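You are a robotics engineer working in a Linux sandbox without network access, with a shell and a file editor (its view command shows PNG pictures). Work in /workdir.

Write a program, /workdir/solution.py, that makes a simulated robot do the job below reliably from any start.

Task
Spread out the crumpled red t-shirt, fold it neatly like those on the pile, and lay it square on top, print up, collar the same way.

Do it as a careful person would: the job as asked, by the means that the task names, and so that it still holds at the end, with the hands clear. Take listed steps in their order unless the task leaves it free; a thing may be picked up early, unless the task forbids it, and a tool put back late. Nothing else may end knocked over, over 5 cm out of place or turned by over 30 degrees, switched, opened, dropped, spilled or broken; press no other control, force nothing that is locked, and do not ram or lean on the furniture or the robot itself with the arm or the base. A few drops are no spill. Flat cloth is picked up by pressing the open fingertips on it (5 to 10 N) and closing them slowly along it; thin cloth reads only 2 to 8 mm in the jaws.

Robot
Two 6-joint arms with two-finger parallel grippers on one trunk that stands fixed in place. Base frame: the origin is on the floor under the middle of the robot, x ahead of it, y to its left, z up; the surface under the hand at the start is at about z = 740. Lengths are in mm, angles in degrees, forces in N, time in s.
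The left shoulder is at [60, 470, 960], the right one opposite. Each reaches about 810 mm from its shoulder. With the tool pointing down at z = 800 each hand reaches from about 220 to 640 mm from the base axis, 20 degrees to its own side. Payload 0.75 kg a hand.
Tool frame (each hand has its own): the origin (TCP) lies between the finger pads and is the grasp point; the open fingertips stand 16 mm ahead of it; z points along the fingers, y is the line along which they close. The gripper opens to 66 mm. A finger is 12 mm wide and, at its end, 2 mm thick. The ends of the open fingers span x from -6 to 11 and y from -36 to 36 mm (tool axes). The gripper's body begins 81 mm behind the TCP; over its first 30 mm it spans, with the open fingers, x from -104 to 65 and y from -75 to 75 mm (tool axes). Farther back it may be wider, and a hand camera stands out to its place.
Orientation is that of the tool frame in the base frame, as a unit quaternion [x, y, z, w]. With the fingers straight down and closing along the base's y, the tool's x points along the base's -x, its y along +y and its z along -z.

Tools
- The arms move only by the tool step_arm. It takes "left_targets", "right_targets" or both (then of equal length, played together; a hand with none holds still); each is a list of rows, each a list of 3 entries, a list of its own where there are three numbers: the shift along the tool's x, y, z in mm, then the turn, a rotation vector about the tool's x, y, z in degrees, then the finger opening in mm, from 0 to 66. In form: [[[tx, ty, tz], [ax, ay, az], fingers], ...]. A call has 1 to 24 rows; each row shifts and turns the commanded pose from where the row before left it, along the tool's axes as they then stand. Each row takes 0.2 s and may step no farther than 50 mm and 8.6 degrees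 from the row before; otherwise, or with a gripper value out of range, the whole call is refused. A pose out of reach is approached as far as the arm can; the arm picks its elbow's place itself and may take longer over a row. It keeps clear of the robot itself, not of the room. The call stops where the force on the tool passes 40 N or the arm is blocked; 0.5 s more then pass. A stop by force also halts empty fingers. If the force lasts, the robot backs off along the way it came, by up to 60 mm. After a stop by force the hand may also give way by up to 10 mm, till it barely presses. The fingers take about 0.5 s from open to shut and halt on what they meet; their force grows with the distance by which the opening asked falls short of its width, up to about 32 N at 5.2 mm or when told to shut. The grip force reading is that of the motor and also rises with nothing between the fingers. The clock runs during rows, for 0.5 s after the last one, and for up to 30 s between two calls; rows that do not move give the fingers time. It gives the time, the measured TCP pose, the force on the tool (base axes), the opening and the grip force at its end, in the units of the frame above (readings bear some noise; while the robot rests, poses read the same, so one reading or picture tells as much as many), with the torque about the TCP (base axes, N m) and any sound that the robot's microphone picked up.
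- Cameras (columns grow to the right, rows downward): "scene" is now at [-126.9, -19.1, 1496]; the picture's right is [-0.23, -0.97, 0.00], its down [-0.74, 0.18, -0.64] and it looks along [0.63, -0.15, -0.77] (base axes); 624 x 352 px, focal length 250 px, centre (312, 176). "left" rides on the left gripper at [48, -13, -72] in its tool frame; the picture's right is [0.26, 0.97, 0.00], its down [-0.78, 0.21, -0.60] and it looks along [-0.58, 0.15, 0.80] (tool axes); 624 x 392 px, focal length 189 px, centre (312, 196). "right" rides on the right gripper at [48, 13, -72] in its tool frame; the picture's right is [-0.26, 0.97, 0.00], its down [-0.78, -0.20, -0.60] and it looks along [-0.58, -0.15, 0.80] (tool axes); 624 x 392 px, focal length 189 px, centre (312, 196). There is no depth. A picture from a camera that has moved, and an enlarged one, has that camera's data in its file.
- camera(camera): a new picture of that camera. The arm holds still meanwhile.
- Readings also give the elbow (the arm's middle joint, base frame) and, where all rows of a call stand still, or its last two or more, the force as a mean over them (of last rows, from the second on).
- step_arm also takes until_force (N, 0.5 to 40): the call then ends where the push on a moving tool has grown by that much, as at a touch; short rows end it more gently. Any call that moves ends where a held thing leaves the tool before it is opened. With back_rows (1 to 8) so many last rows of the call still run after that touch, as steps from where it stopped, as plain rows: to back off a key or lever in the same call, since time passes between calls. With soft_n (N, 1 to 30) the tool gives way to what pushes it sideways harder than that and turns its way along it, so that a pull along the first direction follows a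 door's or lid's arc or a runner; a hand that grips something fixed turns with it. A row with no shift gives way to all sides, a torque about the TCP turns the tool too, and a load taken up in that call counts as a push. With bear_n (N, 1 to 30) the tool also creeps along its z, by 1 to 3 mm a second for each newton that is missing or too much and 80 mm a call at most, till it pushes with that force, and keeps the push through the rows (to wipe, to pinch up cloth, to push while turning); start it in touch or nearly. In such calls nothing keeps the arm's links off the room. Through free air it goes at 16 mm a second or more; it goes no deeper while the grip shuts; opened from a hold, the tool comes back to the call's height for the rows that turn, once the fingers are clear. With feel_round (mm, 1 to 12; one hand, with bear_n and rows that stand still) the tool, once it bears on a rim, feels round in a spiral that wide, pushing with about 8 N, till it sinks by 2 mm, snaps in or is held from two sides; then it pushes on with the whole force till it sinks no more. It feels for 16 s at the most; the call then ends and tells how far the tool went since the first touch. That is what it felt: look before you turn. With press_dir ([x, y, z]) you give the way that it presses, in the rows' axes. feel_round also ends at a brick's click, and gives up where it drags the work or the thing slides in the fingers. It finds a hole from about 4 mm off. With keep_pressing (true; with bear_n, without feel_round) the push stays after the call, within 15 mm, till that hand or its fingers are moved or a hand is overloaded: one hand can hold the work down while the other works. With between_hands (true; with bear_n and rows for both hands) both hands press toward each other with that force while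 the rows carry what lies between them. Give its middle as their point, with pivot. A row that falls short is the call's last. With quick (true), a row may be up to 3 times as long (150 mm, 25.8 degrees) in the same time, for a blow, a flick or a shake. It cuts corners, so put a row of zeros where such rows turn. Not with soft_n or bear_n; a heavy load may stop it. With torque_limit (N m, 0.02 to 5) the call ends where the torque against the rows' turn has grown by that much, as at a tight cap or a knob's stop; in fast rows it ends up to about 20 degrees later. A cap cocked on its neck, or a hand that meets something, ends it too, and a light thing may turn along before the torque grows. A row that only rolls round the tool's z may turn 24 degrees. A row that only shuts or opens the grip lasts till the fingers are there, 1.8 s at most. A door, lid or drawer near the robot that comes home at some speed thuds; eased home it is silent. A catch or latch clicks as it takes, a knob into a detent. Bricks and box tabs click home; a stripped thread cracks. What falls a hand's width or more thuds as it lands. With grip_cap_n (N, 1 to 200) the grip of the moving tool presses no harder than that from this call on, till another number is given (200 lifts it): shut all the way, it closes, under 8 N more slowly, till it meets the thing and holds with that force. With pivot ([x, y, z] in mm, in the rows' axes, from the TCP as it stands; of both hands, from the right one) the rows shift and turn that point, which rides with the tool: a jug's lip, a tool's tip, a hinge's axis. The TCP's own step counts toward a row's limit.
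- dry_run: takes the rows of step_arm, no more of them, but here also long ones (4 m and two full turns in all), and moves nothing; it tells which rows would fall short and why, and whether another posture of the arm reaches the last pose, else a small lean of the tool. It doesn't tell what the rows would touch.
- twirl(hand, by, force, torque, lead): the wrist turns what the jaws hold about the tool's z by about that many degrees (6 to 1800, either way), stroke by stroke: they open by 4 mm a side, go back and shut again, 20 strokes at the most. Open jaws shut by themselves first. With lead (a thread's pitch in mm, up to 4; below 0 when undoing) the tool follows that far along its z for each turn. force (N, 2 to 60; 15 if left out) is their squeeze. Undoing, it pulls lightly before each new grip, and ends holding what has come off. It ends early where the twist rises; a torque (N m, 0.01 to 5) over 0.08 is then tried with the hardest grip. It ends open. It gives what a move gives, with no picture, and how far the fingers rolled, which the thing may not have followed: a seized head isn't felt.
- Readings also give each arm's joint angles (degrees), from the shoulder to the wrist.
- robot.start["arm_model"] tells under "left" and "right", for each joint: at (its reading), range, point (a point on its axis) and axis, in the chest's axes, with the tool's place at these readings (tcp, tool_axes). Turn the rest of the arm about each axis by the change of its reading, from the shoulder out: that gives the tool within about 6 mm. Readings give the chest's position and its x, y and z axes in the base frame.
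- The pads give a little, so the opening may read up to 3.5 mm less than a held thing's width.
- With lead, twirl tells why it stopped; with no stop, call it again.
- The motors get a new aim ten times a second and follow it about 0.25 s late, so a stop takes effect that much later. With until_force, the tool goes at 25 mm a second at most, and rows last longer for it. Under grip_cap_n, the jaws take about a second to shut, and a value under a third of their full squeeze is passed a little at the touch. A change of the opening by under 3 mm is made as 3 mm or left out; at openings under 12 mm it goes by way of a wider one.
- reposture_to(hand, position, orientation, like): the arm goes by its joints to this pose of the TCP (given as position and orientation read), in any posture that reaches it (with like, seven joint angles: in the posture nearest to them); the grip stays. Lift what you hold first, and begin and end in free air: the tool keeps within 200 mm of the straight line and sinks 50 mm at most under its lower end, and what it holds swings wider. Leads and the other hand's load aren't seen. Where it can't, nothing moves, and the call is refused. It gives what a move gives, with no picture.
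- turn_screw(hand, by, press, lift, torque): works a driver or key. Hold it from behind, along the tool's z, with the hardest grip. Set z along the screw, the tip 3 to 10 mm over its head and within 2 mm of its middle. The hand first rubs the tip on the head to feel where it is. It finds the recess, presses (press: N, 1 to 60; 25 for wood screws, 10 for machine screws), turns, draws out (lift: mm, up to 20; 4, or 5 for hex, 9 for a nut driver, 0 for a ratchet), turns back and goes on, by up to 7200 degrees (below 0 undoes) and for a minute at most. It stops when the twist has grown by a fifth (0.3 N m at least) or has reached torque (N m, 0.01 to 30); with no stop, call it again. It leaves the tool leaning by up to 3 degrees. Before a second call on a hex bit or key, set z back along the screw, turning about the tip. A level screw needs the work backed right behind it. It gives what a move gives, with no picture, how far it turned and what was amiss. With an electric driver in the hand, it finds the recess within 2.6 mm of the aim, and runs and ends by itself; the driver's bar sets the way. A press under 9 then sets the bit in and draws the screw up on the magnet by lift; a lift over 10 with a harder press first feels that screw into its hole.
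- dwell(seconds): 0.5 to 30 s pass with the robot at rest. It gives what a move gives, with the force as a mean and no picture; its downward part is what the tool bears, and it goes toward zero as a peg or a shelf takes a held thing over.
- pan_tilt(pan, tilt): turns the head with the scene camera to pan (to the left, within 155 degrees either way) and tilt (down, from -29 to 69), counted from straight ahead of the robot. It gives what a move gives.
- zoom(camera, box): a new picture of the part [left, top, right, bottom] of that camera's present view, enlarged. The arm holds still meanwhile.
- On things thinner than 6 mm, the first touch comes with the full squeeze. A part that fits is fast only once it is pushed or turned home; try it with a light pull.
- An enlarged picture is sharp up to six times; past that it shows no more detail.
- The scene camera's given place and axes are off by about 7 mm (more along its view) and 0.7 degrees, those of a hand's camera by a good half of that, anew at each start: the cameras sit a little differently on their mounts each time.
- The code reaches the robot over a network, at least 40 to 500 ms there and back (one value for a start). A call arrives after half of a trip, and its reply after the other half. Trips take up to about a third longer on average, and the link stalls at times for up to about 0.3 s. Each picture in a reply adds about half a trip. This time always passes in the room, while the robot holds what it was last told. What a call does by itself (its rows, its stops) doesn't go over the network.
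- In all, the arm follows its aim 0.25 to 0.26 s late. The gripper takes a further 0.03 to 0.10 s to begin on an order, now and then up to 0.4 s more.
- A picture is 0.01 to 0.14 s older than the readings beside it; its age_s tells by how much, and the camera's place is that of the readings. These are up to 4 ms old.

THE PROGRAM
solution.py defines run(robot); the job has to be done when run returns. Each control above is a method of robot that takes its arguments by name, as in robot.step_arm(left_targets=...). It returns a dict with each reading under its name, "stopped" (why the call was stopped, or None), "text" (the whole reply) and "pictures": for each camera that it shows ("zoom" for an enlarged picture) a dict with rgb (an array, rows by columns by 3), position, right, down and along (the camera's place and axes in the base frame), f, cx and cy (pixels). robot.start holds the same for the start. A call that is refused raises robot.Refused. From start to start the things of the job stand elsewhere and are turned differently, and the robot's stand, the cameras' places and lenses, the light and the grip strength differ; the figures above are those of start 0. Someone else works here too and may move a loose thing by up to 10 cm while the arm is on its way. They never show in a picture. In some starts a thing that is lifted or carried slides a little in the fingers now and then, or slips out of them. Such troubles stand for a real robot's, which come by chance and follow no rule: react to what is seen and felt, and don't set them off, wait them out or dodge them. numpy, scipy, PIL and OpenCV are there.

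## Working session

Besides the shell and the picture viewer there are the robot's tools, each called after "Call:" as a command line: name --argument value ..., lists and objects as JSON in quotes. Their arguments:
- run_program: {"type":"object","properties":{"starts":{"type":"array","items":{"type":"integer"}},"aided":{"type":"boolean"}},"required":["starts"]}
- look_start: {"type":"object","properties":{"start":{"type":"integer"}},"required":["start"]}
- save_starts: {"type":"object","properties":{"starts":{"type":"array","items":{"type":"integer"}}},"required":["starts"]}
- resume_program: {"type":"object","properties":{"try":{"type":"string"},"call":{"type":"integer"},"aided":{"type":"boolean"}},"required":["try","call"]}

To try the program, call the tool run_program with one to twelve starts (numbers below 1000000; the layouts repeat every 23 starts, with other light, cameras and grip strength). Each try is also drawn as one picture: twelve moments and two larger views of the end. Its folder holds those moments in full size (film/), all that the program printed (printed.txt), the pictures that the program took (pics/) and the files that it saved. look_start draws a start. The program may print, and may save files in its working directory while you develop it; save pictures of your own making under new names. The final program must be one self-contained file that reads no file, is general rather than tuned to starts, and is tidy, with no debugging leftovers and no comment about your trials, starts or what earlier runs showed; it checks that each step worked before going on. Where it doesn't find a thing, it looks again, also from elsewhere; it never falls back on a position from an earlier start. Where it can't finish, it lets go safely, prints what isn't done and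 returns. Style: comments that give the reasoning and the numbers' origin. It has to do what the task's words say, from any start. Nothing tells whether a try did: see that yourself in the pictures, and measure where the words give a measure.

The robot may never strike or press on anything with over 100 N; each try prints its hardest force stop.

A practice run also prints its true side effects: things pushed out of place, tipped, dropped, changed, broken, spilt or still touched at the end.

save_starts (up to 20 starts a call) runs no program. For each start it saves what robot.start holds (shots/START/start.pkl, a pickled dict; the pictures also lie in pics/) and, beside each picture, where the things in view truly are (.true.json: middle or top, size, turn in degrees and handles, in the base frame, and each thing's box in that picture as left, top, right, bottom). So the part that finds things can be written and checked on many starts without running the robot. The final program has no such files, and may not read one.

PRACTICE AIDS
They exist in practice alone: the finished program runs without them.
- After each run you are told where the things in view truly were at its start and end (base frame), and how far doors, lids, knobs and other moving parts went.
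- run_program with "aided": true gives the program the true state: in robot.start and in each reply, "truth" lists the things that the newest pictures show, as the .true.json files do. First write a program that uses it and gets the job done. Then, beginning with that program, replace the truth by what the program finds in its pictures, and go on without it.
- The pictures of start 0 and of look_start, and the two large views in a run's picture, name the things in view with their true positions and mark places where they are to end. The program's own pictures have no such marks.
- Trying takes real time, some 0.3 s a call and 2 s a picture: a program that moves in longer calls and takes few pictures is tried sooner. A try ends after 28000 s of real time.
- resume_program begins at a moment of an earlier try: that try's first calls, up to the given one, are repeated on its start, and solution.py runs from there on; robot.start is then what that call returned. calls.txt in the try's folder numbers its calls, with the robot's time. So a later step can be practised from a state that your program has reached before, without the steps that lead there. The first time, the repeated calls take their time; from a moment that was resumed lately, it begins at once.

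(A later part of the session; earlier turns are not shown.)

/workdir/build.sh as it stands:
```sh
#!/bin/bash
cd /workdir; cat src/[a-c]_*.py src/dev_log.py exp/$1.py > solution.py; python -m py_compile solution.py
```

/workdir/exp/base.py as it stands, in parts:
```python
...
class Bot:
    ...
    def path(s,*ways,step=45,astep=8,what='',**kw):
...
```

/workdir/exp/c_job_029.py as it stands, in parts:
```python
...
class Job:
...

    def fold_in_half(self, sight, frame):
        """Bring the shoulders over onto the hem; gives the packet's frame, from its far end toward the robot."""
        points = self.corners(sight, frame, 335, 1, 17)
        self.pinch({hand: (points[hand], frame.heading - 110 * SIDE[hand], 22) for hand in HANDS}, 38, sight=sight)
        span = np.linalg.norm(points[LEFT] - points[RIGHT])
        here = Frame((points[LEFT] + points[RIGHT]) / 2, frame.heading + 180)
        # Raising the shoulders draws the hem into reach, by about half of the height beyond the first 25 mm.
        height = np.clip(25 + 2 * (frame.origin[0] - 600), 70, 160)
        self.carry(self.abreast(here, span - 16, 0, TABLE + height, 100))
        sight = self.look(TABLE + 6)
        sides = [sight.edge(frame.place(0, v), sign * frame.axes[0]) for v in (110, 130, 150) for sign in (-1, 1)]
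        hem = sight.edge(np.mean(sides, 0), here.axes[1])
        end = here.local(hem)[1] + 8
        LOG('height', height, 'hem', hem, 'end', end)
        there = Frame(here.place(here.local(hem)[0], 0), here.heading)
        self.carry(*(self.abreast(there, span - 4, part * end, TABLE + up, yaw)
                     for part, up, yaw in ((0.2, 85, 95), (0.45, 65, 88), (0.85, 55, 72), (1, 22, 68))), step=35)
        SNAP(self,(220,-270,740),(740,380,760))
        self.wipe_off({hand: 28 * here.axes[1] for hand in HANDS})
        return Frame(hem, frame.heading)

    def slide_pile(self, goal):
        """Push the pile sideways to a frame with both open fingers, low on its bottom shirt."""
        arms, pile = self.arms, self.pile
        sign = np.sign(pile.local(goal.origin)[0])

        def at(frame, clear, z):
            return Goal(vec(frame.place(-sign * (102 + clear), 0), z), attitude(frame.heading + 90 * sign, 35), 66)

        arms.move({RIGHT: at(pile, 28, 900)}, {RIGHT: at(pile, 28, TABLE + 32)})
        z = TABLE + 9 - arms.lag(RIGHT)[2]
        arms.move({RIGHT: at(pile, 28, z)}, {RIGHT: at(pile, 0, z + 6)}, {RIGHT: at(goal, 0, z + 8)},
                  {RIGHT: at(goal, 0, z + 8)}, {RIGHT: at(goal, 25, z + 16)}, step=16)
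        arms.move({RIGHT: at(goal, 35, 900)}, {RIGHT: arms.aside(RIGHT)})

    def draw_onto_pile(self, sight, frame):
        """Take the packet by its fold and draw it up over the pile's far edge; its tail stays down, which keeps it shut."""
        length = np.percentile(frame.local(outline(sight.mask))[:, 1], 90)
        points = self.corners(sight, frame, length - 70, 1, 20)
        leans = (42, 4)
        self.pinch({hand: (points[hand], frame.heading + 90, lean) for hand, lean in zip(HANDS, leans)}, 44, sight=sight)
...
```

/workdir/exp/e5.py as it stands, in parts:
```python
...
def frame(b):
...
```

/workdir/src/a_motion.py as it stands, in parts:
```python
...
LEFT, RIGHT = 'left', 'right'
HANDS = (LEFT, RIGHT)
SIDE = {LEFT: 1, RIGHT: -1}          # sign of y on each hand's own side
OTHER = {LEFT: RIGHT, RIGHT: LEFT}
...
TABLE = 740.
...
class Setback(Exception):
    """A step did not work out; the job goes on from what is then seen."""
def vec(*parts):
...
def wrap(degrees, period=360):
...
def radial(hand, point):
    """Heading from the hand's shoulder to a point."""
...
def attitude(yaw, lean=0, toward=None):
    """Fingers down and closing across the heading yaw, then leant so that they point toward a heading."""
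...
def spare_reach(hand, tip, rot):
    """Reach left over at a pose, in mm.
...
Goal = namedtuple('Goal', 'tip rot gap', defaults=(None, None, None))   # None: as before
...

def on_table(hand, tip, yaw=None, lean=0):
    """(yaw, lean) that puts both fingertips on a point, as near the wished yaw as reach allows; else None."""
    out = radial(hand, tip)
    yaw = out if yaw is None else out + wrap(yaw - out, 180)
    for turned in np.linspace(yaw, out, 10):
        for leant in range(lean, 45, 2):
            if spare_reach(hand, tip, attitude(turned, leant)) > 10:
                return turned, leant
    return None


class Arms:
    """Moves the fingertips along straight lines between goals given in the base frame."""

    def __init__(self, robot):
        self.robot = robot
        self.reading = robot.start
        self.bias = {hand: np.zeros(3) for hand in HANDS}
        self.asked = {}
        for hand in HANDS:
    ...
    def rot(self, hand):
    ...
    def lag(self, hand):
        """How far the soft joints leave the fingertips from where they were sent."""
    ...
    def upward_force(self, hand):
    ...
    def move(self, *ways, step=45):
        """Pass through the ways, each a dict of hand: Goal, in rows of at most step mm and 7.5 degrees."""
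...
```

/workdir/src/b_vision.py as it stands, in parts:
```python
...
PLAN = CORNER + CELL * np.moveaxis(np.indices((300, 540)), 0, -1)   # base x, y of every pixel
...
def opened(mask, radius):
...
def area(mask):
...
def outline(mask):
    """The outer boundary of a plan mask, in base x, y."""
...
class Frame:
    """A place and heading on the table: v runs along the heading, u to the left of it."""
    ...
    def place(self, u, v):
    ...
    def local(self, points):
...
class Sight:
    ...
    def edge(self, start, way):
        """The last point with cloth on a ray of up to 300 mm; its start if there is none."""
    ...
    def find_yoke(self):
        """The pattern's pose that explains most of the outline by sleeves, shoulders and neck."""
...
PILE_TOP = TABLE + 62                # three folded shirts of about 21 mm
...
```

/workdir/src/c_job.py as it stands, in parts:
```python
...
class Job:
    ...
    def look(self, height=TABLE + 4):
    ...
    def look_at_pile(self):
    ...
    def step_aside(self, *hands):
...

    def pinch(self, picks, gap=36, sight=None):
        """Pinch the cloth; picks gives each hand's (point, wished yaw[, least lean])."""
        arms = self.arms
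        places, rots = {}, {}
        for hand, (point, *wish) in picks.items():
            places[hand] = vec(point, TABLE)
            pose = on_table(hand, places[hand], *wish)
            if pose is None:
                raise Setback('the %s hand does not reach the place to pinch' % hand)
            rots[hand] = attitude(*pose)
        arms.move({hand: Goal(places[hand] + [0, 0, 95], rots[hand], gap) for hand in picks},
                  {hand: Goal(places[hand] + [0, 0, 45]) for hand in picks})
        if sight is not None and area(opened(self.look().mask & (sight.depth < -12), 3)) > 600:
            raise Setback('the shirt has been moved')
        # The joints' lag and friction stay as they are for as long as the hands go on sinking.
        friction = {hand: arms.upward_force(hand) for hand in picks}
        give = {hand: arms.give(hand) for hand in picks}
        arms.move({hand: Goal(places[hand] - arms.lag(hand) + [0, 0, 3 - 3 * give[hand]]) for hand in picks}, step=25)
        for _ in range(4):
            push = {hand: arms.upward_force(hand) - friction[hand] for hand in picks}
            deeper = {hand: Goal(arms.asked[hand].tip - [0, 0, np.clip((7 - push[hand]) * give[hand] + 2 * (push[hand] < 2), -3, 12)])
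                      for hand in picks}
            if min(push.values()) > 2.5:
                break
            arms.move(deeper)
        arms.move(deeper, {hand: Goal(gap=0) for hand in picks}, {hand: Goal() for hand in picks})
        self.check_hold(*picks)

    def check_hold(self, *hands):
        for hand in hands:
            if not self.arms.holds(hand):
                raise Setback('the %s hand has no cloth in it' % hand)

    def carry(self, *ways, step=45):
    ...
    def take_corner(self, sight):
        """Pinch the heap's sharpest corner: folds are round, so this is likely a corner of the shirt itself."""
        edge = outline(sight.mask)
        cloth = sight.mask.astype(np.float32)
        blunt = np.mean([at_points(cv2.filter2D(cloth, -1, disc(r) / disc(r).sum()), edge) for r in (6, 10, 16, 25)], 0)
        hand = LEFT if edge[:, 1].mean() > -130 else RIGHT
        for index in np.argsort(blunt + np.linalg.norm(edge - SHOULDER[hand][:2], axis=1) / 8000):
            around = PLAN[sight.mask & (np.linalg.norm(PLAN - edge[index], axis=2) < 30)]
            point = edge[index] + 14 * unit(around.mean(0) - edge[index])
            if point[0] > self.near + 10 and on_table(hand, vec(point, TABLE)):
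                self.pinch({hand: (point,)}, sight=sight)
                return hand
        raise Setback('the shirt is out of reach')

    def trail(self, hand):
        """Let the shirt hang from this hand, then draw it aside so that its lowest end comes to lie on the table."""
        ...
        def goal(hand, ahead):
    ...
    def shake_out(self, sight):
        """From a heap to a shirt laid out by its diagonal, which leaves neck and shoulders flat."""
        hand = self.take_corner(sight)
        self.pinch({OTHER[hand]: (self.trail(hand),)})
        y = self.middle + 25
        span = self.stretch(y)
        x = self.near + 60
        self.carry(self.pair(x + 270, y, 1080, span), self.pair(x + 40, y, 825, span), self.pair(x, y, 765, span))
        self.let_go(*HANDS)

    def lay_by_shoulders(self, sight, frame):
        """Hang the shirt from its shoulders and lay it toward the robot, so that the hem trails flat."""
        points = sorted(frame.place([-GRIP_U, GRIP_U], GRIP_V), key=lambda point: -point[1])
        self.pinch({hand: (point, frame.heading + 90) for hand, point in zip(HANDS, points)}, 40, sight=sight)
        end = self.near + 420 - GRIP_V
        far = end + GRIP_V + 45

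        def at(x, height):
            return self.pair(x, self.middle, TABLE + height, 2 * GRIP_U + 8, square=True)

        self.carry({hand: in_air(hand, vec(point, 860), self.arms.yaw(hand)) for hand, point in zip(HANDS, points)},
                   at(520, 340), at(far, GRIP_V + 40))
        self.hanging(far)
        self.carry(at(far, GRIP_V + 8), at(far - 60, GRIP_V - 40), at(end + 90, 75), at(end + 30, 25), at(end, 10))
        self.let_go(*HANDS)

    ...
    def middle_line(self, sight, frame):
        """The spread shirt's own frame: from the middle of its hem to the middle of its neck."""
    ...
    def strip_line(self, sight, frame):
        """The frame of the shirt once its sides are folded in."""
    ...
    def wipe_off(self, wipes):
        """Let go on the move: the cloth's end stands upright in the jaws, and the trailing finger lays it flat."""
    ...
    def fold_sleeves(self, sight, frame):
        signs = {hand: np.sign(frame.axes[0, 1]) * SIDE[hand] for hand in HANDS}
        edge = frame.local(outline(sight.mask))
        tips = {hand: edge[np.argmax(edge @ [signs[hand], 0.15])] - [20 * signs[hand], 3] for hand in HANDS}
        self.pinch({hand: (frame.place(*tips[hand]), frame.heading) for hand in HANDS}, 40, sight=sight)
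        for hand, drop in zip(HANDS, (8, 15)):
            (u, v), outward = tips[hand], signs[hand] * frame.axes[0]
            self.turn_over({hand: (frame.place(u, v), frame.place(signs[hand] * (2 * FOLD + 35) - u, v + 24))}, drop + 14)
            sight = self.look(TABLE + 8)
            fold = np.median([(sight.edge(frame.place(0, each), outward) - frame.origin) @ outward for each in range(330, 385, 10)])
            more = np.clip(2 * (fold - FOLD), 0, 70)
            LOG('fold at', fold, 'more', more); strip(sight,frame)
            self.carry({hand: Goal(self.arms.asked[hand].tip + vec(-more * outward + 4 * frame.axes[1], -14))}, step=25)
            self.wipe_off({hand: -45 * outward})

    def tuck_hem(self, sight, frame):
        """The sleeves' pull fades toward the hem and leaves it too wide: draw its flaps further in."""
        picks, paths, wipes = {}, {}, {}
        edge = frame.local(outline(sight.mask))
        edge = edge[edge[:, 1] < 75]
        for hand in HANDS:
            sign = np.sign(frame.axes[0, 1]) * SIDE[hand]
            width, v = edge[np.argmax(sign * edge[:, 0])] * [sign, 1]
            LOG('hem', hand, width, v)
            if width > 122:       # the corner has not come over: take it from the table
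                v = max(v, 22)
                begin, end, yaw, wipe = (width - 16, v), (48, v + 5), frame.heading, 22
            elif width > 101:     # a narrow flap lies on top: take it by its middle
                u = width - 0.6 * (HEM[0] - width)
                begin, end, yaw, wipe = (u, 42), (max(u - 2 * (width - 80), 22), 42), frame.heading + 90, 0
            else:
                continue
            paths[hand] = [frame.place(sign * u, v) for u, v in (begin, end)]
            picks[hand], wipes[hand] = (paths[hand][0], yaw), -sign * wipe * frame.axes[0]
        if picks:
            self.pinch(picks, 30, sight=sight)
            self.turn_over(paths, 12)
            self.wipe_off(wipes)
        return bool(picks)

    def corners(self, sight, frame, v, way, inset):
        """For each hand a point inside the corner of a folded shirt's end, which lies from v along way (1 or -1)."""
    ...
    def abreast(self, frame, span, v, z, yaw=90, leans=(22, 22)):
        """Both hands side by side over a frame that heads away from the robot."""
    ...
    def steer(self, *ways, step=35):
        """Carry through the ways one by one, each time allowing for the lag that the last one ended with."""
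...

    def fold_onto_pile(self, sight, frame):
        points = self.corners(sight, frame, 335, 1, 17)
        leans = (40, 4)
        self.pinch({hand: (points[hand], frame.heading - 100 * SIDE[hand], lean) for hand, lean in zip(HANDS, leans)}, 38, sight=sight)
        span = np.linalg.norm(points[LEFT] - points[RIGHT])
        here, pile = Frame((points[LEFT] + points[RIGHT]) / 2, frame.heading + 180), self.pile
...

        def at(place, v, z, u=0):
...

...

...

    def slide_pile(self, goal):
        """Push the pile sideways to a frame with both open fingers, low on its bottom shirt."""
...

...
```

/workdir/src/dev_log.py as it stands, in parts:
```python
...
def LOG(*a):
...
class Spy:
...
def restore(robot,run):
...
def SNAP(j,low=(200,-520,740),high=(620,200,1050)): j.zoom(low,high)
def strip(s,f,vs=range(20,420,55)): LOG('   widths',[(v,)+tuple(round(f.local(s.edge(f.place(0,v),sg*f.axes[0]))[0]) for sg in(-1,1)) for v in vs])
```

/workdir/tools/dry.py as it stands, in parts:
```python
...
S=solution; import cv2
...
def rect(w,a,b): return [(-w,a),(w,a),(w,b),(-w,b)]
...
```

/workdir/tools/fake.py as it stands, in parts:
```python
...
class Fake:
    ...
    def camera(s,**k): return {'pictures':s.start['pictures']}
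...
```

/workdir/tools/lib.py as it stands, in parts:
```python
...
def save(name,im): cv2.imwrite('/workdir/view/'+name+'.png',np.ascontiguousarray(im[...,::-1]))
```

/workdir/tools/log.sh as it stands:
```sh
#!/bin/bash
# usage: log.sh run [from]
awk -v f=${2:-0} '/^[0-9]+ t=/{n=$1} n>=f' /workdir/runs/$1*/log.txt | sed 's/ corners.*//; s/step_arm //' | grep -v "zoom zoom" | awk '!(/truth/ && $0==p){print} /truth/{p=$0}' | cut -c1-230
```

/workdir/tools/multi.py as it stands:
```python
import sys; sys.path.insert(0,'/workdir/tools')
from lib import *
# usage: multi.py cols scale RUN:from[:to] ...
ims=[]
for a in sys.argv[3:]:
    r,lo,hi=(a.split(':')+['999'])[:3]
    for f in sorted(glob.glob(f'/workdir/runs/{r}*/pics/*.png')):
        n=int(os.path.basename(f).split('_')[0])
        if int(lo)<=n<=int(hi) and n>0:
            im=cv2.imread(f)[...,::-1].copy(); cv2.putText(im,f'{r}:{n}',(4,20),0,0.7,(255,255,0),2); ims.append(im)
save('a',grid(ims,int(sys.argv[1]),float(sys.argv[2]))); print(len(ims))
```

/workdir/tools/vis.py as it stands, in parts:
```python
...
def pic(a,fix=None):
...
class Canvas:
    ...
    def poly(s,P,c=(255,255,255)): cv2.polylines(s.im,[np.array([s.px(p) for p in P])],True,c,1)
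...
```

View /workdir/view/a.png

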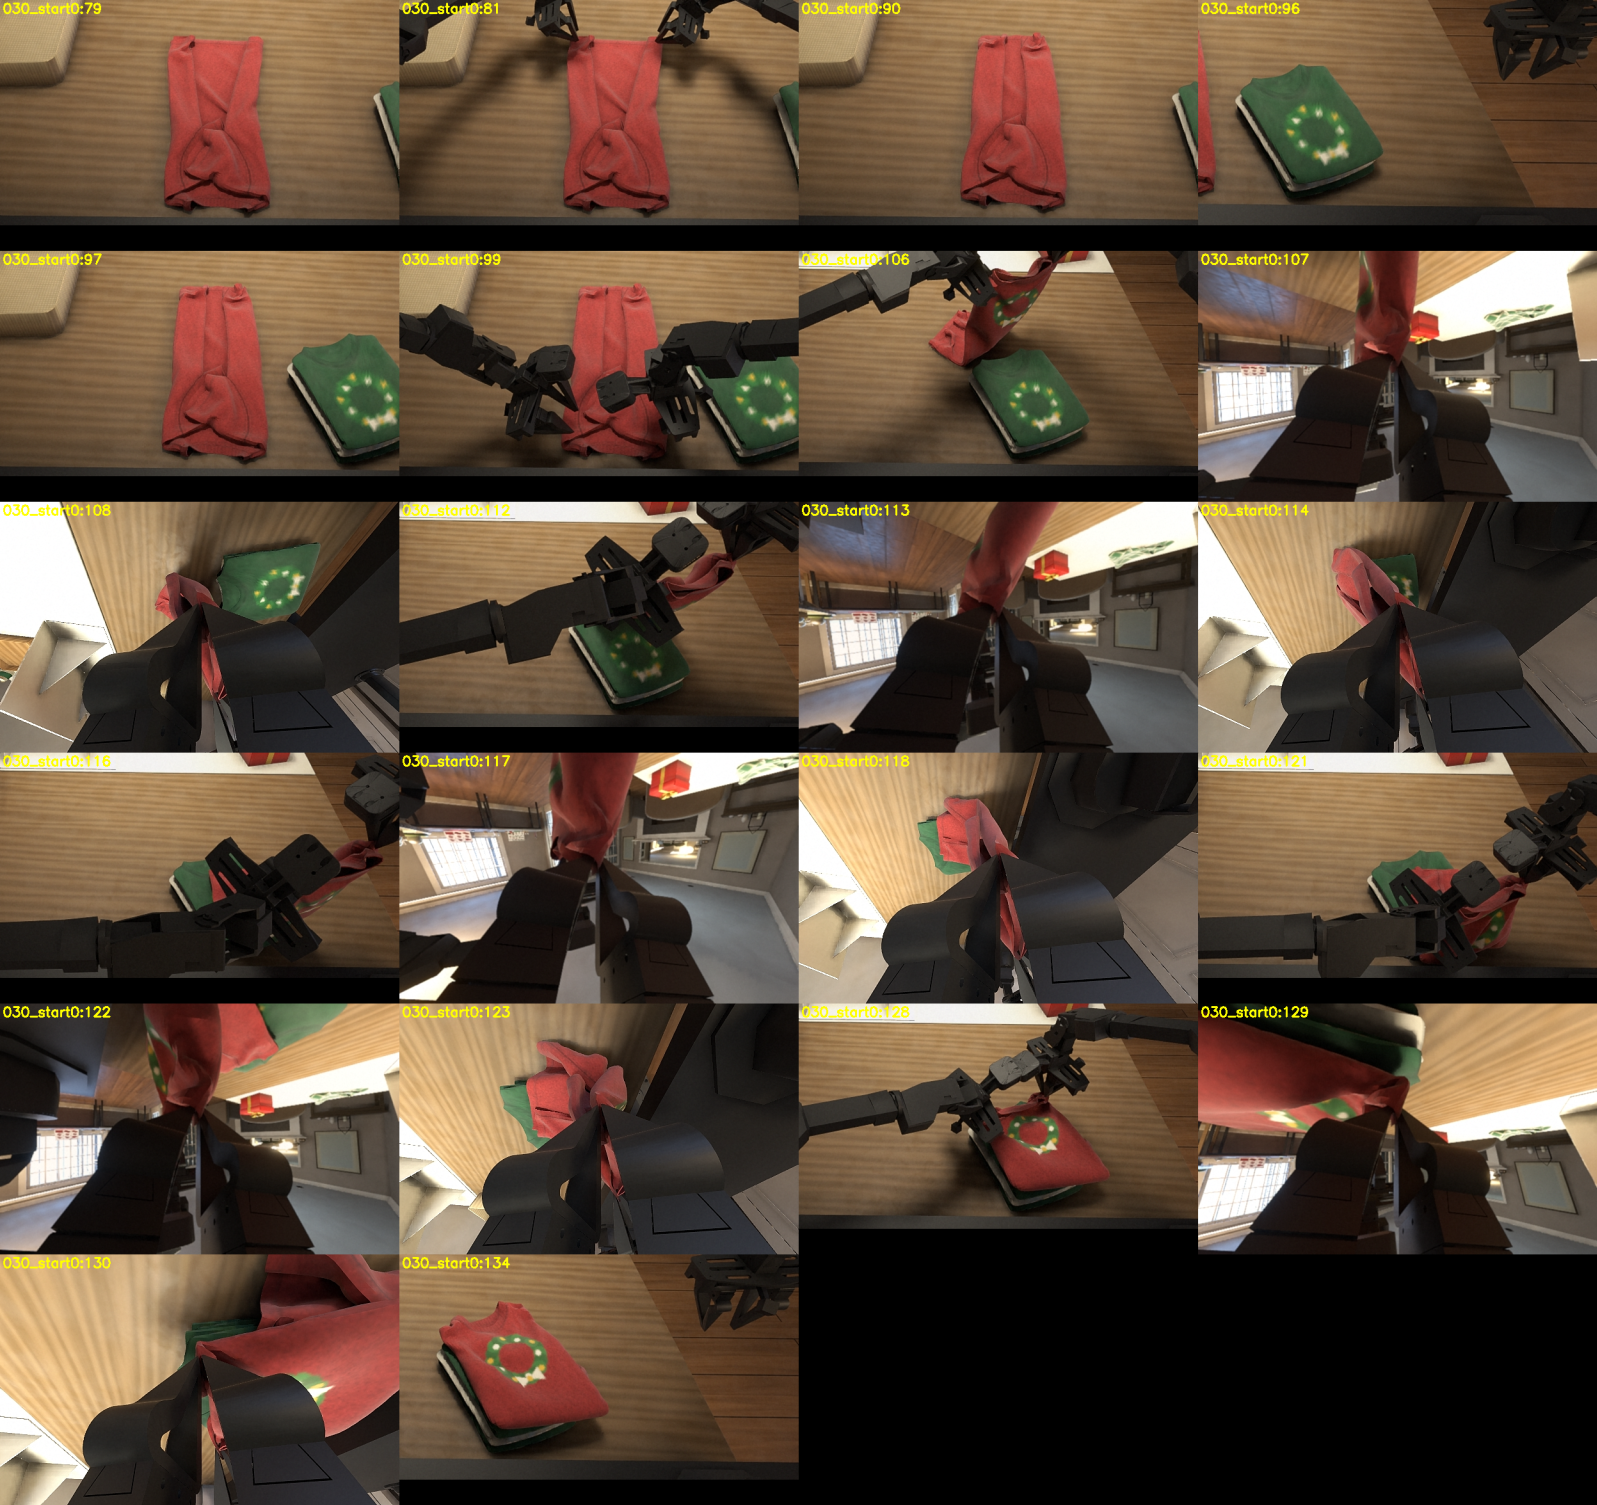

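```bash
cd /workdir; cp src/c_job.py exp/c_job_030.py
python - <<'E'
s=open('src/c_job.py').read()
a=s.index('    def fold_onto_pile'); b=s.index('    def slide_pile')
new='''    def fold_in_half(self, sight, frame):
        """Bring the shoulders over onto the hem; gives the frame of the hem's middle, heading away from the robot."""
        points = self.corners(sight, frame, 335, 1, 17)
        self.pinch({hand: on_table(hand, points[hand], frame.heading - 110 * SIDE[hand], 22) for hand in HANDS}, 38, sight)
        span = np.linalg.norm(points[LEFT] - points[RIGHT])
        here = Frame((points[LEFT] + points[RIGHT]) / 2, frame.heading + 180)
        # Raising the shoulders draws the hem into reach, by about half of the height beyond the first 25 mm.
        height = np.clip(25 + 2 * (frame.origin[0] - 595), 70, 160)
        self.carry(self.abreast(here, span - 16, 0, TABLE + height, 100))
        sight = self.look(TABLE + 6)
        sides = [sight.edge(frame.place(0, v), sign * frame.axes[0]) for v in (110, 130, 150) for sign in (-1, 1)]
        hem = sight.edge(np.mean(sides, 0), here.axes[1])
        end = here.local(hem)[1] + 14
        LOG('height', height, 'hem', hem, 'end', end)
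        there = Frame(here.place(here.local(hem)[0], 0), here.heading)
        self.steer(*(self.abreast(there, span - 2, part * end, TABLE + up, yaw)
                     for part, up, yaw in ((0.2, 110, 95), (0.5, 112, 88), (0.77, 85, 78), (0.93, 52, 70), (1, 28, 68))))
        self.wipe_off({hand: 28 * here.axes[1] for hand in HANDS})
        return Frame(hem, here.heading)

    def lay_on_pile(self, sight, hem):
        sides = [np.median([hem.local(sight.edge(hem.place(0, v), sign * hem.axes[0]))[0] for v in (-40, -30, -20, -10)]) for sign in (1, -1)]
        here, pile = Frame(hem.place(np.mean(sides), -22), hem.heading), self.pile
        tail = -here.local(sight.edge(here.origin, -here.axes[1]))[1]
        lead = np.percentile(here.local(outline(sight.mask))[:, 1], 90)
        span = sides[0] - sides[1] - 58
        LOG('sides', sides, 'tail', tail, 'lead', lead)

        def at(place, v, z, wider=0):
            return {hand: Goal(vec(place.place(SIDE[hand] * (span + wider) / 2, v), z),
                               attitude(place.heading, 32, place.heading - 37 * SIDE[hand])) for hand in HANDS}

        def snap():
            SNAP(self,(200,-450,740),(700,200,900))
            LOG('at', [vec(pile.local(self.arms.tip(h)[:2]), self.arms.tip(h)[2] - PILE_TOP).round() for h in HANDS])

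        self.pinch(at(here, 0, TABLE, 16), 66, sight, inward=8)
        for h in HANDS: self.robot.camera(camera=h)
        snap()
        self.carry(at(here, -10, TABLE + 70), at(here, -70, TABLE + 160), at(here, -110, PILE_TOP + tail + 40), step=30)
        snap()
        end = (tail - lead) / 2
        self.steer(at(pile, end - tail + 5, PILE_TOP + tail + 35), at(pile, end - tail + 15, PILE_TOP + tail))
        snap()
        self.steer(at(pile, end - 0.4 * tail, PILE_TOP + 0.7 * tail), at(pile, end, PILE_TOP + 45), step=25)
        snap()
        self.steer(at(pile, end, PILE_TOP + 12), step=20)
        snap()
        self.wipe_off({hand: 30 * SIDE[hand] * pile.axes[0] for hand in HANDS})

'''
s=s[:a]+new+s[b:]
a=s.index('    def pinch'); b=s.index('    def check_hold')
s=s[:a]+'''    def pinch(self, goals, gap=36, sight=None, inward=0):
        """Press the open fingertips on the cloth at each hand's goal and shut them."""
        arms = self.arms
        if None in goals.values():
            raise Setback('a hand does not reach the place to pinch')
        # Of jaws that lean sideways one finger touches first, and the hand has to sink by as much while they shut.
        sink = {hand: abs(goal.rot.apply([0, gap / 2, 0])[2]) for hand, goal in goals.items()}
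        places = {hand: goal.tip + [0, 0, sink[hand]] for hand, goal in goals.items()}
        arms.move({hand: Goal(places[hand] + [0, 0, 95], goals[hand].rot, gap) for hand in goals},
                  {hand: Goal(places[hand] + [0, 0, 45]) for hand in goals})
        if sight is not None and area(opened(self.look().mask & (sight.depth < -12), 3)) > 600:
            raise Setback('the shirt has been moved')
        # The joints' lag and friction stay as they are for as long as the hands go on sinking.
        friction = {hand: arms.upward_force(hand) for hand in goals}
        give = {hand: arms.give(hand) for hand in goals}
        arms.move({hand: Goal(places[hand] - arms.lag(hand) + [0, 0, 3 - 3 * give[hand]]) for hand in goals}, step=25)
        for _ in range(4):
            push = {hand: arms.upward_force(hand) - friction[hand] for hand in goals}
            deeper = {hand: Goal(arms.asked[hand].tip - [0, 0, np.clip((7 - push[hand]) * give[hand] + 2 * (push[hand] < 2), -3, 12)])
                      for hand in goals}
            if min(push.values()) > 2.5:
                break
            arms.move(deeper)
        arms.move(deeper, {hand: Goal(deeper[hand].tip - [0, inward * SIDE[hand], sink[hand]], gap=0) for hand in goals},
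                  {hand: Goal() for hand in goals})
        self.check_hold(*goals)

'''+s[b:]
s=s.replace("""            if point[0] > self.near + 10 and on_table(hand, vec(point, TABLE)):
                self.pinch({hand: (point,)}, sight=sight)""","""            if point[0] > self.near + 10 and on_table(hand, point):
                self.pinch({hand: on_table(hand, point)}, sight=sight)""")
s=s.replace("self.pinch({OTHER[hand]: (self.trail(hand),)})","self.pinch({OTHER[hand]: on_table(OTHER[hand], self.trail(hand))})")
s=s.replace("self.pinch({hand: (point, frame.heading + 90) for hand, point in zip(HANDS, points)}, 40, sight=sight)","self.pinch({hand: on_table(hand, point, frame.heading + 90) for hand, point in zip(HANDS, points)}, 40, sight)")
s=s.replace("self.pinch({hand: (frame.place(*tips[hand]), frame.heading) for hand in HANDS}, 40, sight=sight)","self.pinch({hand: on_table(hand, frame.place(*tips[hand]), frame.heading) for hand in HANDS}, 40, sight)")
s=s.replace("picks[hand], wipes[hand] = (paths[hand][0], yaw), -sign","picks[hand], wipes[hand] = on_table(hand, paths[hand][0], yaw), -sign")
s=s.replace("2 * (width - 80), 22)","2 * (width - 84), 22)")
open('src/c_job.py','w').write(s)
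m=open('src/a_motion.py').read()
a=m.index('def on_table'); b=m.index('class Arms')
m=m[:a]+'''def on_table(hand, point, yaw=None, lean=0):
    """A goal with both fingertips on a point of the table, as near the wished yaw as reach allows; else None."""
    tip, out = vec(point, TABLE), radial(hand, point)
    yaw = out if yaw is None else out + wrap(yaw - out, 180)
    for turned in np.linspace(yaw, out, 10):
        for leant in range(lean, 45, 2):
            if spare_reach(hand, tip, attitude(turned, leant)) > 10:
                return Goal(tip, attitude(turned, leant))
    return None


'''+m[b:]
open('src/a_motion.py','w').write(m)
E
cat > exp/j5.py <<'E'
def run(robot):
    robot=Spy(robot); j=restore(robot,'014_start0'); a=j.arms
    try:
        s=j.look(); f=j.middle_line(s,s.find_yoke()); LOG('frame',f.origin,f.heading)
        j.fold_sleeves(s,f)
        for k in range(2):
            s=j.look(TABLE+8); f=j.strip_line(s,f); strip(s,f)
            if k==1 or not j.tuck_hem(s,f): break
        hem=j.fold_in_half(s,f)
        home=j.pile
        j.slide_pile(Frame([385,-215],5)); j.look_at_pile(); LOG('pile',j.pile.origin,j.pile.heading)
        s=j.look(TABLE+14)
        j.lay_on_pile(s,hem)
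        j.look_at_pile()
    except Setback as e: print(e)
E
./build.sh j5
cat > /tmp/f.py <<'E'
exec(open('/workdir/tools/dry.py').read())
j=S.restore(S.Spy(Fake(0)),'014_start0'); j.step_aside(); f=S.Frame([640,25],-176.6)
s=sight(f,rect(92,0,405)); s2=sight(f,rect(92,43,405)); n=[0]
def lk(*a): n[0]+=1; return s if n[0]==1 else s2
j.look=lk
hem=j.fold_in_half(s,f)
j.pile=S.Frame([367,-235],15)
s=sight(hem,rect(92,-165,55)); j.look=lambda *a:s
j.lay_on_pile(s,hem); print(''.join(l for l in open('log.txt') if 'camera' not in l and 'zoom' not in l and not ('pinch' in l and 'gap 2.3' not in l))); open('log.txt','w')
E
cd /tmp; python f.py 2>&1 | cut -c1-200 | tail -50
```

```text
1 t=2.7 real=0 step_arm step_aside | l [300, 470, 980] F[0, 0, 0] gap 40.0/0 | r [301, -470, 980] F[0, 1, 0] gap 40.0/0
8 t=13.0 real=0 step_arm pinch<fold_in_half | l [248, 74, 722] F[0, 0, 0] gap 2.3/0 | r [258, -70, 721] F[0, 1, 0] gap 2.3/0
9 t=14.3 real=0 step_arm carry<fold_in_half | l [249, 66, 855] F[0, 0, 0] gap 2.3/0 | r [257, -62, 855] F[0, 1, 0] gap 2.3/0
height 115.0 hem [598.09369602  22.1763857 ] end 359.99999999999994
10 t=15.6 real=0 step_arm carry<steer | l [320, 77, 850] F[0, 0, 0] gap 2.3/0 | r [329, -65, 850] F[0, 1, 0] gap 2.3/0
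11 t=17.1 real=0 step_arm carry<steer | l [428, 83, 852] F[0, 0, 0] gap 2.3/0 | r [437, -58, 852] F[0, 1, 0] gap 2.3/0
12 t=18.4 real=0 step_arm carry<steer | l [525, 89, 825] F[0, 0, 0] gap 2.3/0 | r [534, -53, 825] F[0, 1, 0] gap 2.3/0
13 t=19.5 real=0 step_arm carry<steer | l [582, 92, 792] F[0, 0, 0] gap 2.3/0 | r [592, -49, 792] F[0, 1, 0] gap 2.3/0
14 t=20.6 real=0 step_arm carry<steer | l [608, 94, 768] F[0, 0, 0] gap 2.3/0 | r [617, -48, 768] F[0, 1, 0] gap 2.3/0
15 t=22.3 real=0 step_arm wipe_off<fold_in_half | l [638, 96, 808] F[0, 0, 0] gap 24.0/0 | r [648, -46, 808] F[0, 1, 0] gap 24.0/0
16 t=26.0 real=0 step_arm step_aside<wipe_off | l [300, 470, 980] F[0, 0, 0] gap 40.0/0 | r [301, -470, 980] F[0, 1, 0] gap 40.0/0
sides [np.float64(93.0), np.float64(-92.00000000000001)] tail 144.00000000000003 lead 77.14746587634654
23 t=35.5 real=0 step_arm pinch<lay_on_pile | l [572, 85, 694] F[0, 0, 0] gap 2.3/0 | r [581, -42, 690] F[0, 1, 0] gap 2.3/0
at [array([ 256.,  281., -108.]), array([ 131.,  256., -112.])]
27 t=38.8 real=0 step_arm carry<lay_on_pile | l [462, 78, 986] F[0, 0, 0] gap 2.3/0 | r [471, -48, 986] F[0, 1, 0] gap 2.3/0
at [array([278., 173., 184.]), array([153., 148., 184.])]
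29 t=41.7 real=0 step_arm carry<steer | l [248, -201, 981] F[0, 0, 0] gap 2.3/0 | r [282, -324, 981] F[0, 1, 0] gap 2.3/0
30 t=42.8 real=0 step_arm carry<steer | l [258, -199, 946] F[0, 0, 0] gap 2.3/0 | r [292, -321, 946] F[0, 1, 0] gap 2.3/0
at [array([ 63., -96., 144.]), array([-64., -96., 144.])]
32 t=44.3 real=0 step_arm carry<steer | l [327, -180, 903] F[0, 0, 0] gap 2.3/0 | r [361, -302, 903] F[0, 1, 0] gap 2.3/0
33 t=45.8 real=0 step_arm carry<steer | l [383, -165, 847] F[0, 0, 0] gap 2.3/0 | r [416, -288, 847] F[0, 1, 0] gap 2.3/0
at [array([64., 33., 45.]), array([-64.,  33.,  45.])]
35 t=46.9 real=0 step_arm carry<steer | l [383, -165, 814] F[0, 0, 0] gap 2.3/0 | r [416, -288, 814] F[0, 1, 0] gap 2.3/0
at [array([64., 33., 12.]), array([-64.,  33.,  12.])]
37 t=48.6 real=0 step_arm wipe_off<lay_on_pile | l [374, -133, 854] F[0, 0, 0] gap 24.0/0 | r [425, -319, 854] F[0, 1, 0] gap 24.0/0
38 t=52.5 real=0 step_arm step_aside<wipe_off | l [300, 470, 980] F[0, 0, 0] gap 40.0/0 | r [301, -470, 980] F[0, 1, 0] gap 40.0/0
```

Call:
resume_program --try "017_start0" --call 44 --aided true

```text
start 0: the program ran to its end; ended at 191 s after 62 calls; force stops 0; side effects: tee pile was pushed out of place; picture: runs/031_start0/film.png
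truly, at the start (base frame, mm): small red t-shirt middle [394.0, 42.0, 753.0], its own corners (two of the hem, then the upper outer ends) [[438.0, 176.0, 757.0], [318.0, 35.0, 741.0], [571.0, 74.0, 744.0], [424.0, 3.0, 756.0]], the middle of its top edge [422.0, 15.0, 750.0], 35% lying open; folded green t-shirt middle [370.0, -381.0, 792.0], turned -90.0 degrees; folded cream t-shirt middle [378.0, -375.0, 771.0], turned -89.0 degrees; folded green t-shirt middle [370.0, -383.0, 750.0], turned -91.0 degrees
truly, at the end (base frame, mm): small red t-shirt middle [355.0, -224.0, 816.0], its own corners (two of the hem, then the upper outer ends) [[409.0, -167.0, 813.0], [423.0, -234.0, 814.0], [362.0, -209.0, 807.0], [390.0, -237.0, 819.0]], the middle of its top edge [449.0, -206.0, 804.0], 26% lying open; folded green t-shirt middle [354.0, -223.0, 792.0], turned -78.0 degrees; folded cream t-shirt middle [360.0, -212.0, 771.0], turned -77.0 degrees; folded green t-shirt middle [357.0, -216.0, 750.0], turned -79.0 degrees; low laundry basket middle [640.0, 470.0, 777.0], turned -87.0 degrees
```

```bash
cd /workdir; tools/log.sh 031_start0 23 | cut -c1-170 | grep -v "camera" | awk '!(/truth/ && p){print} {p=/truth/}'; grep truth runs/031_start0/log.txt | tail -1; python tools/multi.py 4 0.64 031_start0:90
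```

```text
23 t=123.6 real=6 step_aside<wipe_off | l [305, 469, 984] F[7, 0, 1] gap 39.5/0 | r [303, -469, 984] F[7, 0, 1] gap 40.4/0
     truth [[634, 66, 758], [632, 15, 756], [311, 82, 762], [346, 5, 751]] neck [250, 28, 742] open 0.48 top 773.0
   widths [(20, -87, 76), (75, -89, 84), (130, -89, 90), (185, -87, 92), (240, -87, 90), (295, -89, 90), (350, -91, 92), (405, 0, 54)]
25 t=128.2 real=4 pinch<fold_in_half | l [282, 93, 793] F[1, -2, 3] gap 39.5/0 | r [276, -54, 795] F[1, 3, 3] gap 37.4/0
27 t=130.4 real=7 pinch<fold_in_half | l [270, 90, 746] F[2, 3, 12] gap 36.6/0 | r [268, -47, 747] F[1, 0, 10] gap 37.2/0
     truth [[634, 66, 758], [632, 15, 756], [310, 81, 761], [345, 5, 751]] neck [250, 28, 742] open 0.48 top 773.0
28 t=136.5 real=39 pinch<fold_in_half | l [271, 88, 747] F[2, -1, 10] gap 2.6/9 | r [270, -45, 747] F[2, 2, 11] gap 4.0/32
     truth [[628, 68, 758], [629, 14, 756], [296, 80, 760], [332, 3, 751]] neck [240, 26, 748] open 0.48 top 772.0
29 t=137.8 real=9 carry<fold_in_half | l [271, 90, 852] F[1, 0, -5] gap 2.4/8 | r [274, -49, 853] F[0, -1, -5] gap 3.8/32
     truth [[598, 67, 758], [601, 11, 756], [311, 68, 831], [303, 5, 792]] neck [233, 10, 835] open 0.44 top 872.0
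height 124.79365686650385 hem [615.95405128  32.43573557] end 365.4999999999999
31 t=139.4 real=8 carry<steer | l [334, 90, 869] F[-6, 6, 1] gap 2.3/8 | r [341, -47, 868] F[-6, -7, -1] gap 3.8/32
     truth [[598, 67, 758], [602, 9, 755], [372, 54, 805], [339, 6, 803]] neck [318, 3, 873] open 0.36 top 889.0
32 t=140.9 real=10 carry<steer | l [444, 97, 854] F[-8, 5, 1] gap 2.4/8 | r [450, -45, 854] F[-8, -7, 0] gap 3.8/32
     truth [[598, 67, 757], [602, 8, 754], [492, 26, 769], [443, 7, 790]] neck [410, 13, 850] open 0.29 top 878.0
33 t=142.2 real=9 carry<steer | l [543, 101, 826] F[-10, 7, 0] gap 2.4/8 | r [550, -40, 826] F[-12, -9, 0] gap 3.8/32
     truth [[598, 67, 758], [602, 10, 755], [526, 36, 746], [527, 10, 769]] neck [510, 15, 825] open 0.25 top 852.0
34 t=143.5 real=9 carry<steer | l [602, 101, 793] F[-14, 8, 2] gap 2.4/9 | r [609, -38, 795] F[1, 1, 3] gap 3.7/32
     truth [[608, 70, 759], [614, 15, 756], [558, 40, 745], [569, 11, 758]] neck [585, 13, 809] open 0.23 top 825.0
35 t=144.7 real=8 carry<steer | l [629, 102, 771] F[-2, 1, 3] gap 2.4/9 | r [634, -35, 771] F[1, 1, 3] gap 3.7/32
     truth [[621, 71, 749], [626, 14, 753], [571, 42, 745], [585, 14, 758]] neck [619, 14, 796] open 0.22 top 806.0
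36 t=146.4 real=13 wipe_off<fold_in_half | l [653, 108, 779] F[-2, 1, -4] gap 24.4/0 | r [662, -38, 792] F[-9, -4, 1] gap 23.8/0
     truth [[620, 71, 751], [627, 14, 751], [571, 42, 745], [586, 15, 759]] neck [654, 20, 754] open 0.24 top 793.0
37 t=150.1 real=11 step_aside<wipe_off | l [305, 469, 985] F[8, 0, 1] gap 40.4/0 | r [305, -469, 984] F[8, 0, 1] gap 39.7/0
     truth [[620, 72, 751], [627, 14, 751], [571, 42, 745], [586, 15, 759]] neck [654, 20, 754] open 0.24 top 792.0
38 t=154.2 real=4 slide_pile<_run_code | r [391, -522, 786] F[1, -2, 3] gap 65.8/0
39 t=158.8 real=9 slide_pile<_run_code | r [396, -343, 751] F[-1, 0, -5] gap 65.8/0
40 t=163.1 real=3 slide_pile<_run_code | r [299, -470, 980] F[2, 1, -6] gap 39.7/0
pile [ 357.18297232 -236.6960698 ] 13.494616508483887
sides [np.float64(90.5), np.float64(-89.0)] tail 138.99999999999997 lead 78.08911919891568
43 t=167.5 real=3 pinch<lay_on_pile | l [603, 109, 809] F[-3, 1, 3] gap 66.0/0 | r [606, -43, 808] F[-5, -4, 2] gap 65.8/0
45 t=169.2 real=4 pinch<lay_on_pile | l [596, 101, 757] F[-2, 2, 12] gap 66.0/0 | r [602, -36, 755] F[-1, -2, 7] gap 65.8/0
     truth [[620, 71, 749], [626, 14, 751], [571, 42, 745], [586, 15, 756]] neck [654, 19, 757] open 0.24 top 795.0
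46 t=171.0 real=18 pinch<lay_on_pile | l [596, 91, 751] F[-3, 2, 9] gap 6.7/16 | r [605, -24, 752] F[-13, -10, 13] gap 5.5/32
     truth [[624, 67, 748], [629, 15, 754], [574, 39, 745], [591, 13, 759]] neck [659, 22, 755] open 0.22 top 796.0
at [array([263., 309., -51.]), array([149., 290., -50.])]
50 t=174.8 real=26 carry<lay_on_pile | l [490, 93, 966] F[3, -3, -3] gap 6.2/14 | r [493, -34, 968] F[8, 9, 0] gap 5.3/32
     truth [[518, 70, 946], [520, 1, 947], [469, 34, 938], [487, 3, 951]] neck [551, 20, 940] open 0.18 top 994.0
at [array([290., 206., 164.]), array([166., 179., 166.])]
52 t=178.4 real=33 carry<steer | l [247, -205, 986] F[-2, 18, -4] gap 6.0/14 | r [267, -318, 992] F[5, 5, 1] gap 5.3/32
     truth [[285, -225, 962], [291, -289, 956], [236, -263, 942], [256, -288, 961]] neck [321, -266, 949] open 0.17 top 1015.0
53 t=179.5 real=12 carry<steer | l [250, -200, 943] F[-3, 19, -1] gap 6.0/14 | r [281, -319, 947] F[-1, 1, 3] gap 5.3/32
     truth [[289, -219, 919], [300, -284, 914], [243, -260, 901], [265, -285, 919]] neck [328, -258, 907] open 0.18 top 970.0
at [array([ 61., -95., 141.]), array([-62., -94., 145.])]
55 t=181.4 real=18 carry<steer | l [318, -182, 901] F[-5, 15, 1] gap 6.0/14 | r [345, -304, 896] F[-6, -2, 0] gap 5.3/32
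     truth [[356, -202, 878], [363, -267, 866], [307, -240, 856], [329, -267, 872]] neck [392, -241, 862] open 0.18 top 921.0
56 t=183.0 real=25 carry<steer | l [374, -169, 850] F[-5, 13, 3] gap 6.0/14 | r [404, -287, 849] F[-6, -2, 2] gap 5.3/33
     truth [[411, -186, 824], [420, -249, 817], [362, -227, 808], [386, -251, 822]] neck [448, -224, 809] open 0.22 top 875.0
at [array([62., 32., 48.]), array([-60.,  33.,  47.])]
58 t=184.6 real=19 carry<steer | l [375, -172, 821] F[0, -3, 5] gap 6.0/14 | r [409, -288, 820] F[0, 0, 5] gap 5.3/32
     truth [[413, -189, 816], [422, -246, 814], [363, -227, 807], [389, -251, 818]] neck [451, -223, 805] open 0.23 top 848.0
at [array([59., 33., 19.]), array([-62.,  38.,  18.])]
60 t=186.6 real=27 wipe_off<lay_on_pile | l [366, -136, 826] F[5, -16, -4] gap 24.0/0 | r [407, -322, 843] F[-1, 2, -6] gap 24.2/0
     truth [[409, -167, 813], [423, -234, 814], [362, -209, 807], [390, -237, 819]] neck [449, -206, 804] open 0.26 top 842.0
61 t=190.6 real=14 step_aside<wipe_off | l [300, 467, 980] F[2, 0, -5] gap 40.0/0 | r [299, -469, 980] F[0, 1, -5] gap 40.3/0
     truth [[409, -167, 813], [423, -234, 814], [362, -209, 807], [390, -237, 819]] neck [449, -206, 804] open 0.26 top 842.0 corners [[481, -268, 813], [424, -108, 818], [239, -165, 825], [297, -336, 822]]
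14
```

View /workdir/view/a.png

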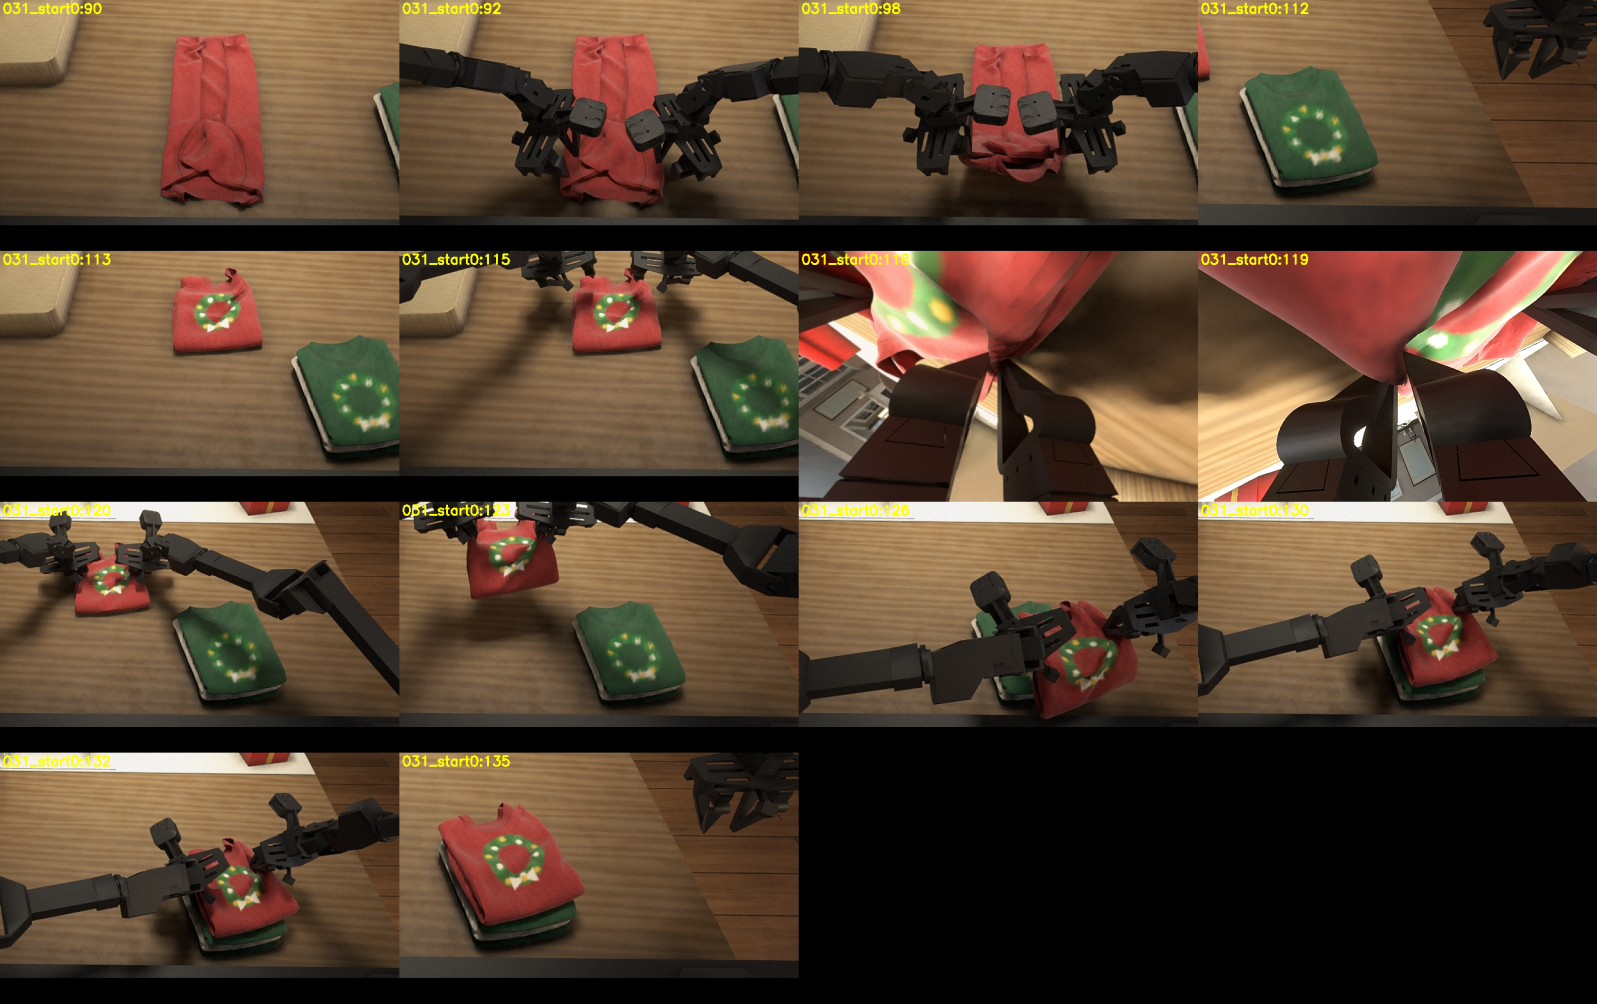

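```bash
cd /workdir; python - <<'E'
import sys; sys.path.insert(0,'tools')
from vis import *
a=Canvas(pic('031_start0:090'),z=748,x0=200,x1=700,y0=-120,y1=170,k=0.9,label='strip').im
b=Canvas(pic('031_start0:113'),z=760,x0=400,x1=740,y0=-120,y1=170,k=0.62,label='packet').im
c=Canvas(pic('031_start0:135'),z=818,x0=190,x1=530,y0=-380,y1=-70,k=0.62,label='pile'); c.poly([[481, -268], [424, -108], [239, -165], [297, -336]]); f=S.Frame([354,-223],12); c.poly(f.place([-94.5,94.5,94.5,-94.5],[-114.5,-114.5,114.5,114.5]),(0,255,0))
h=min(a.shape[0],b.shape[0],c.im.shape[0]); save('a',np.hstack([a[:h],b[:h],c.im[:h]]))
E
```

```text
(no output)
```

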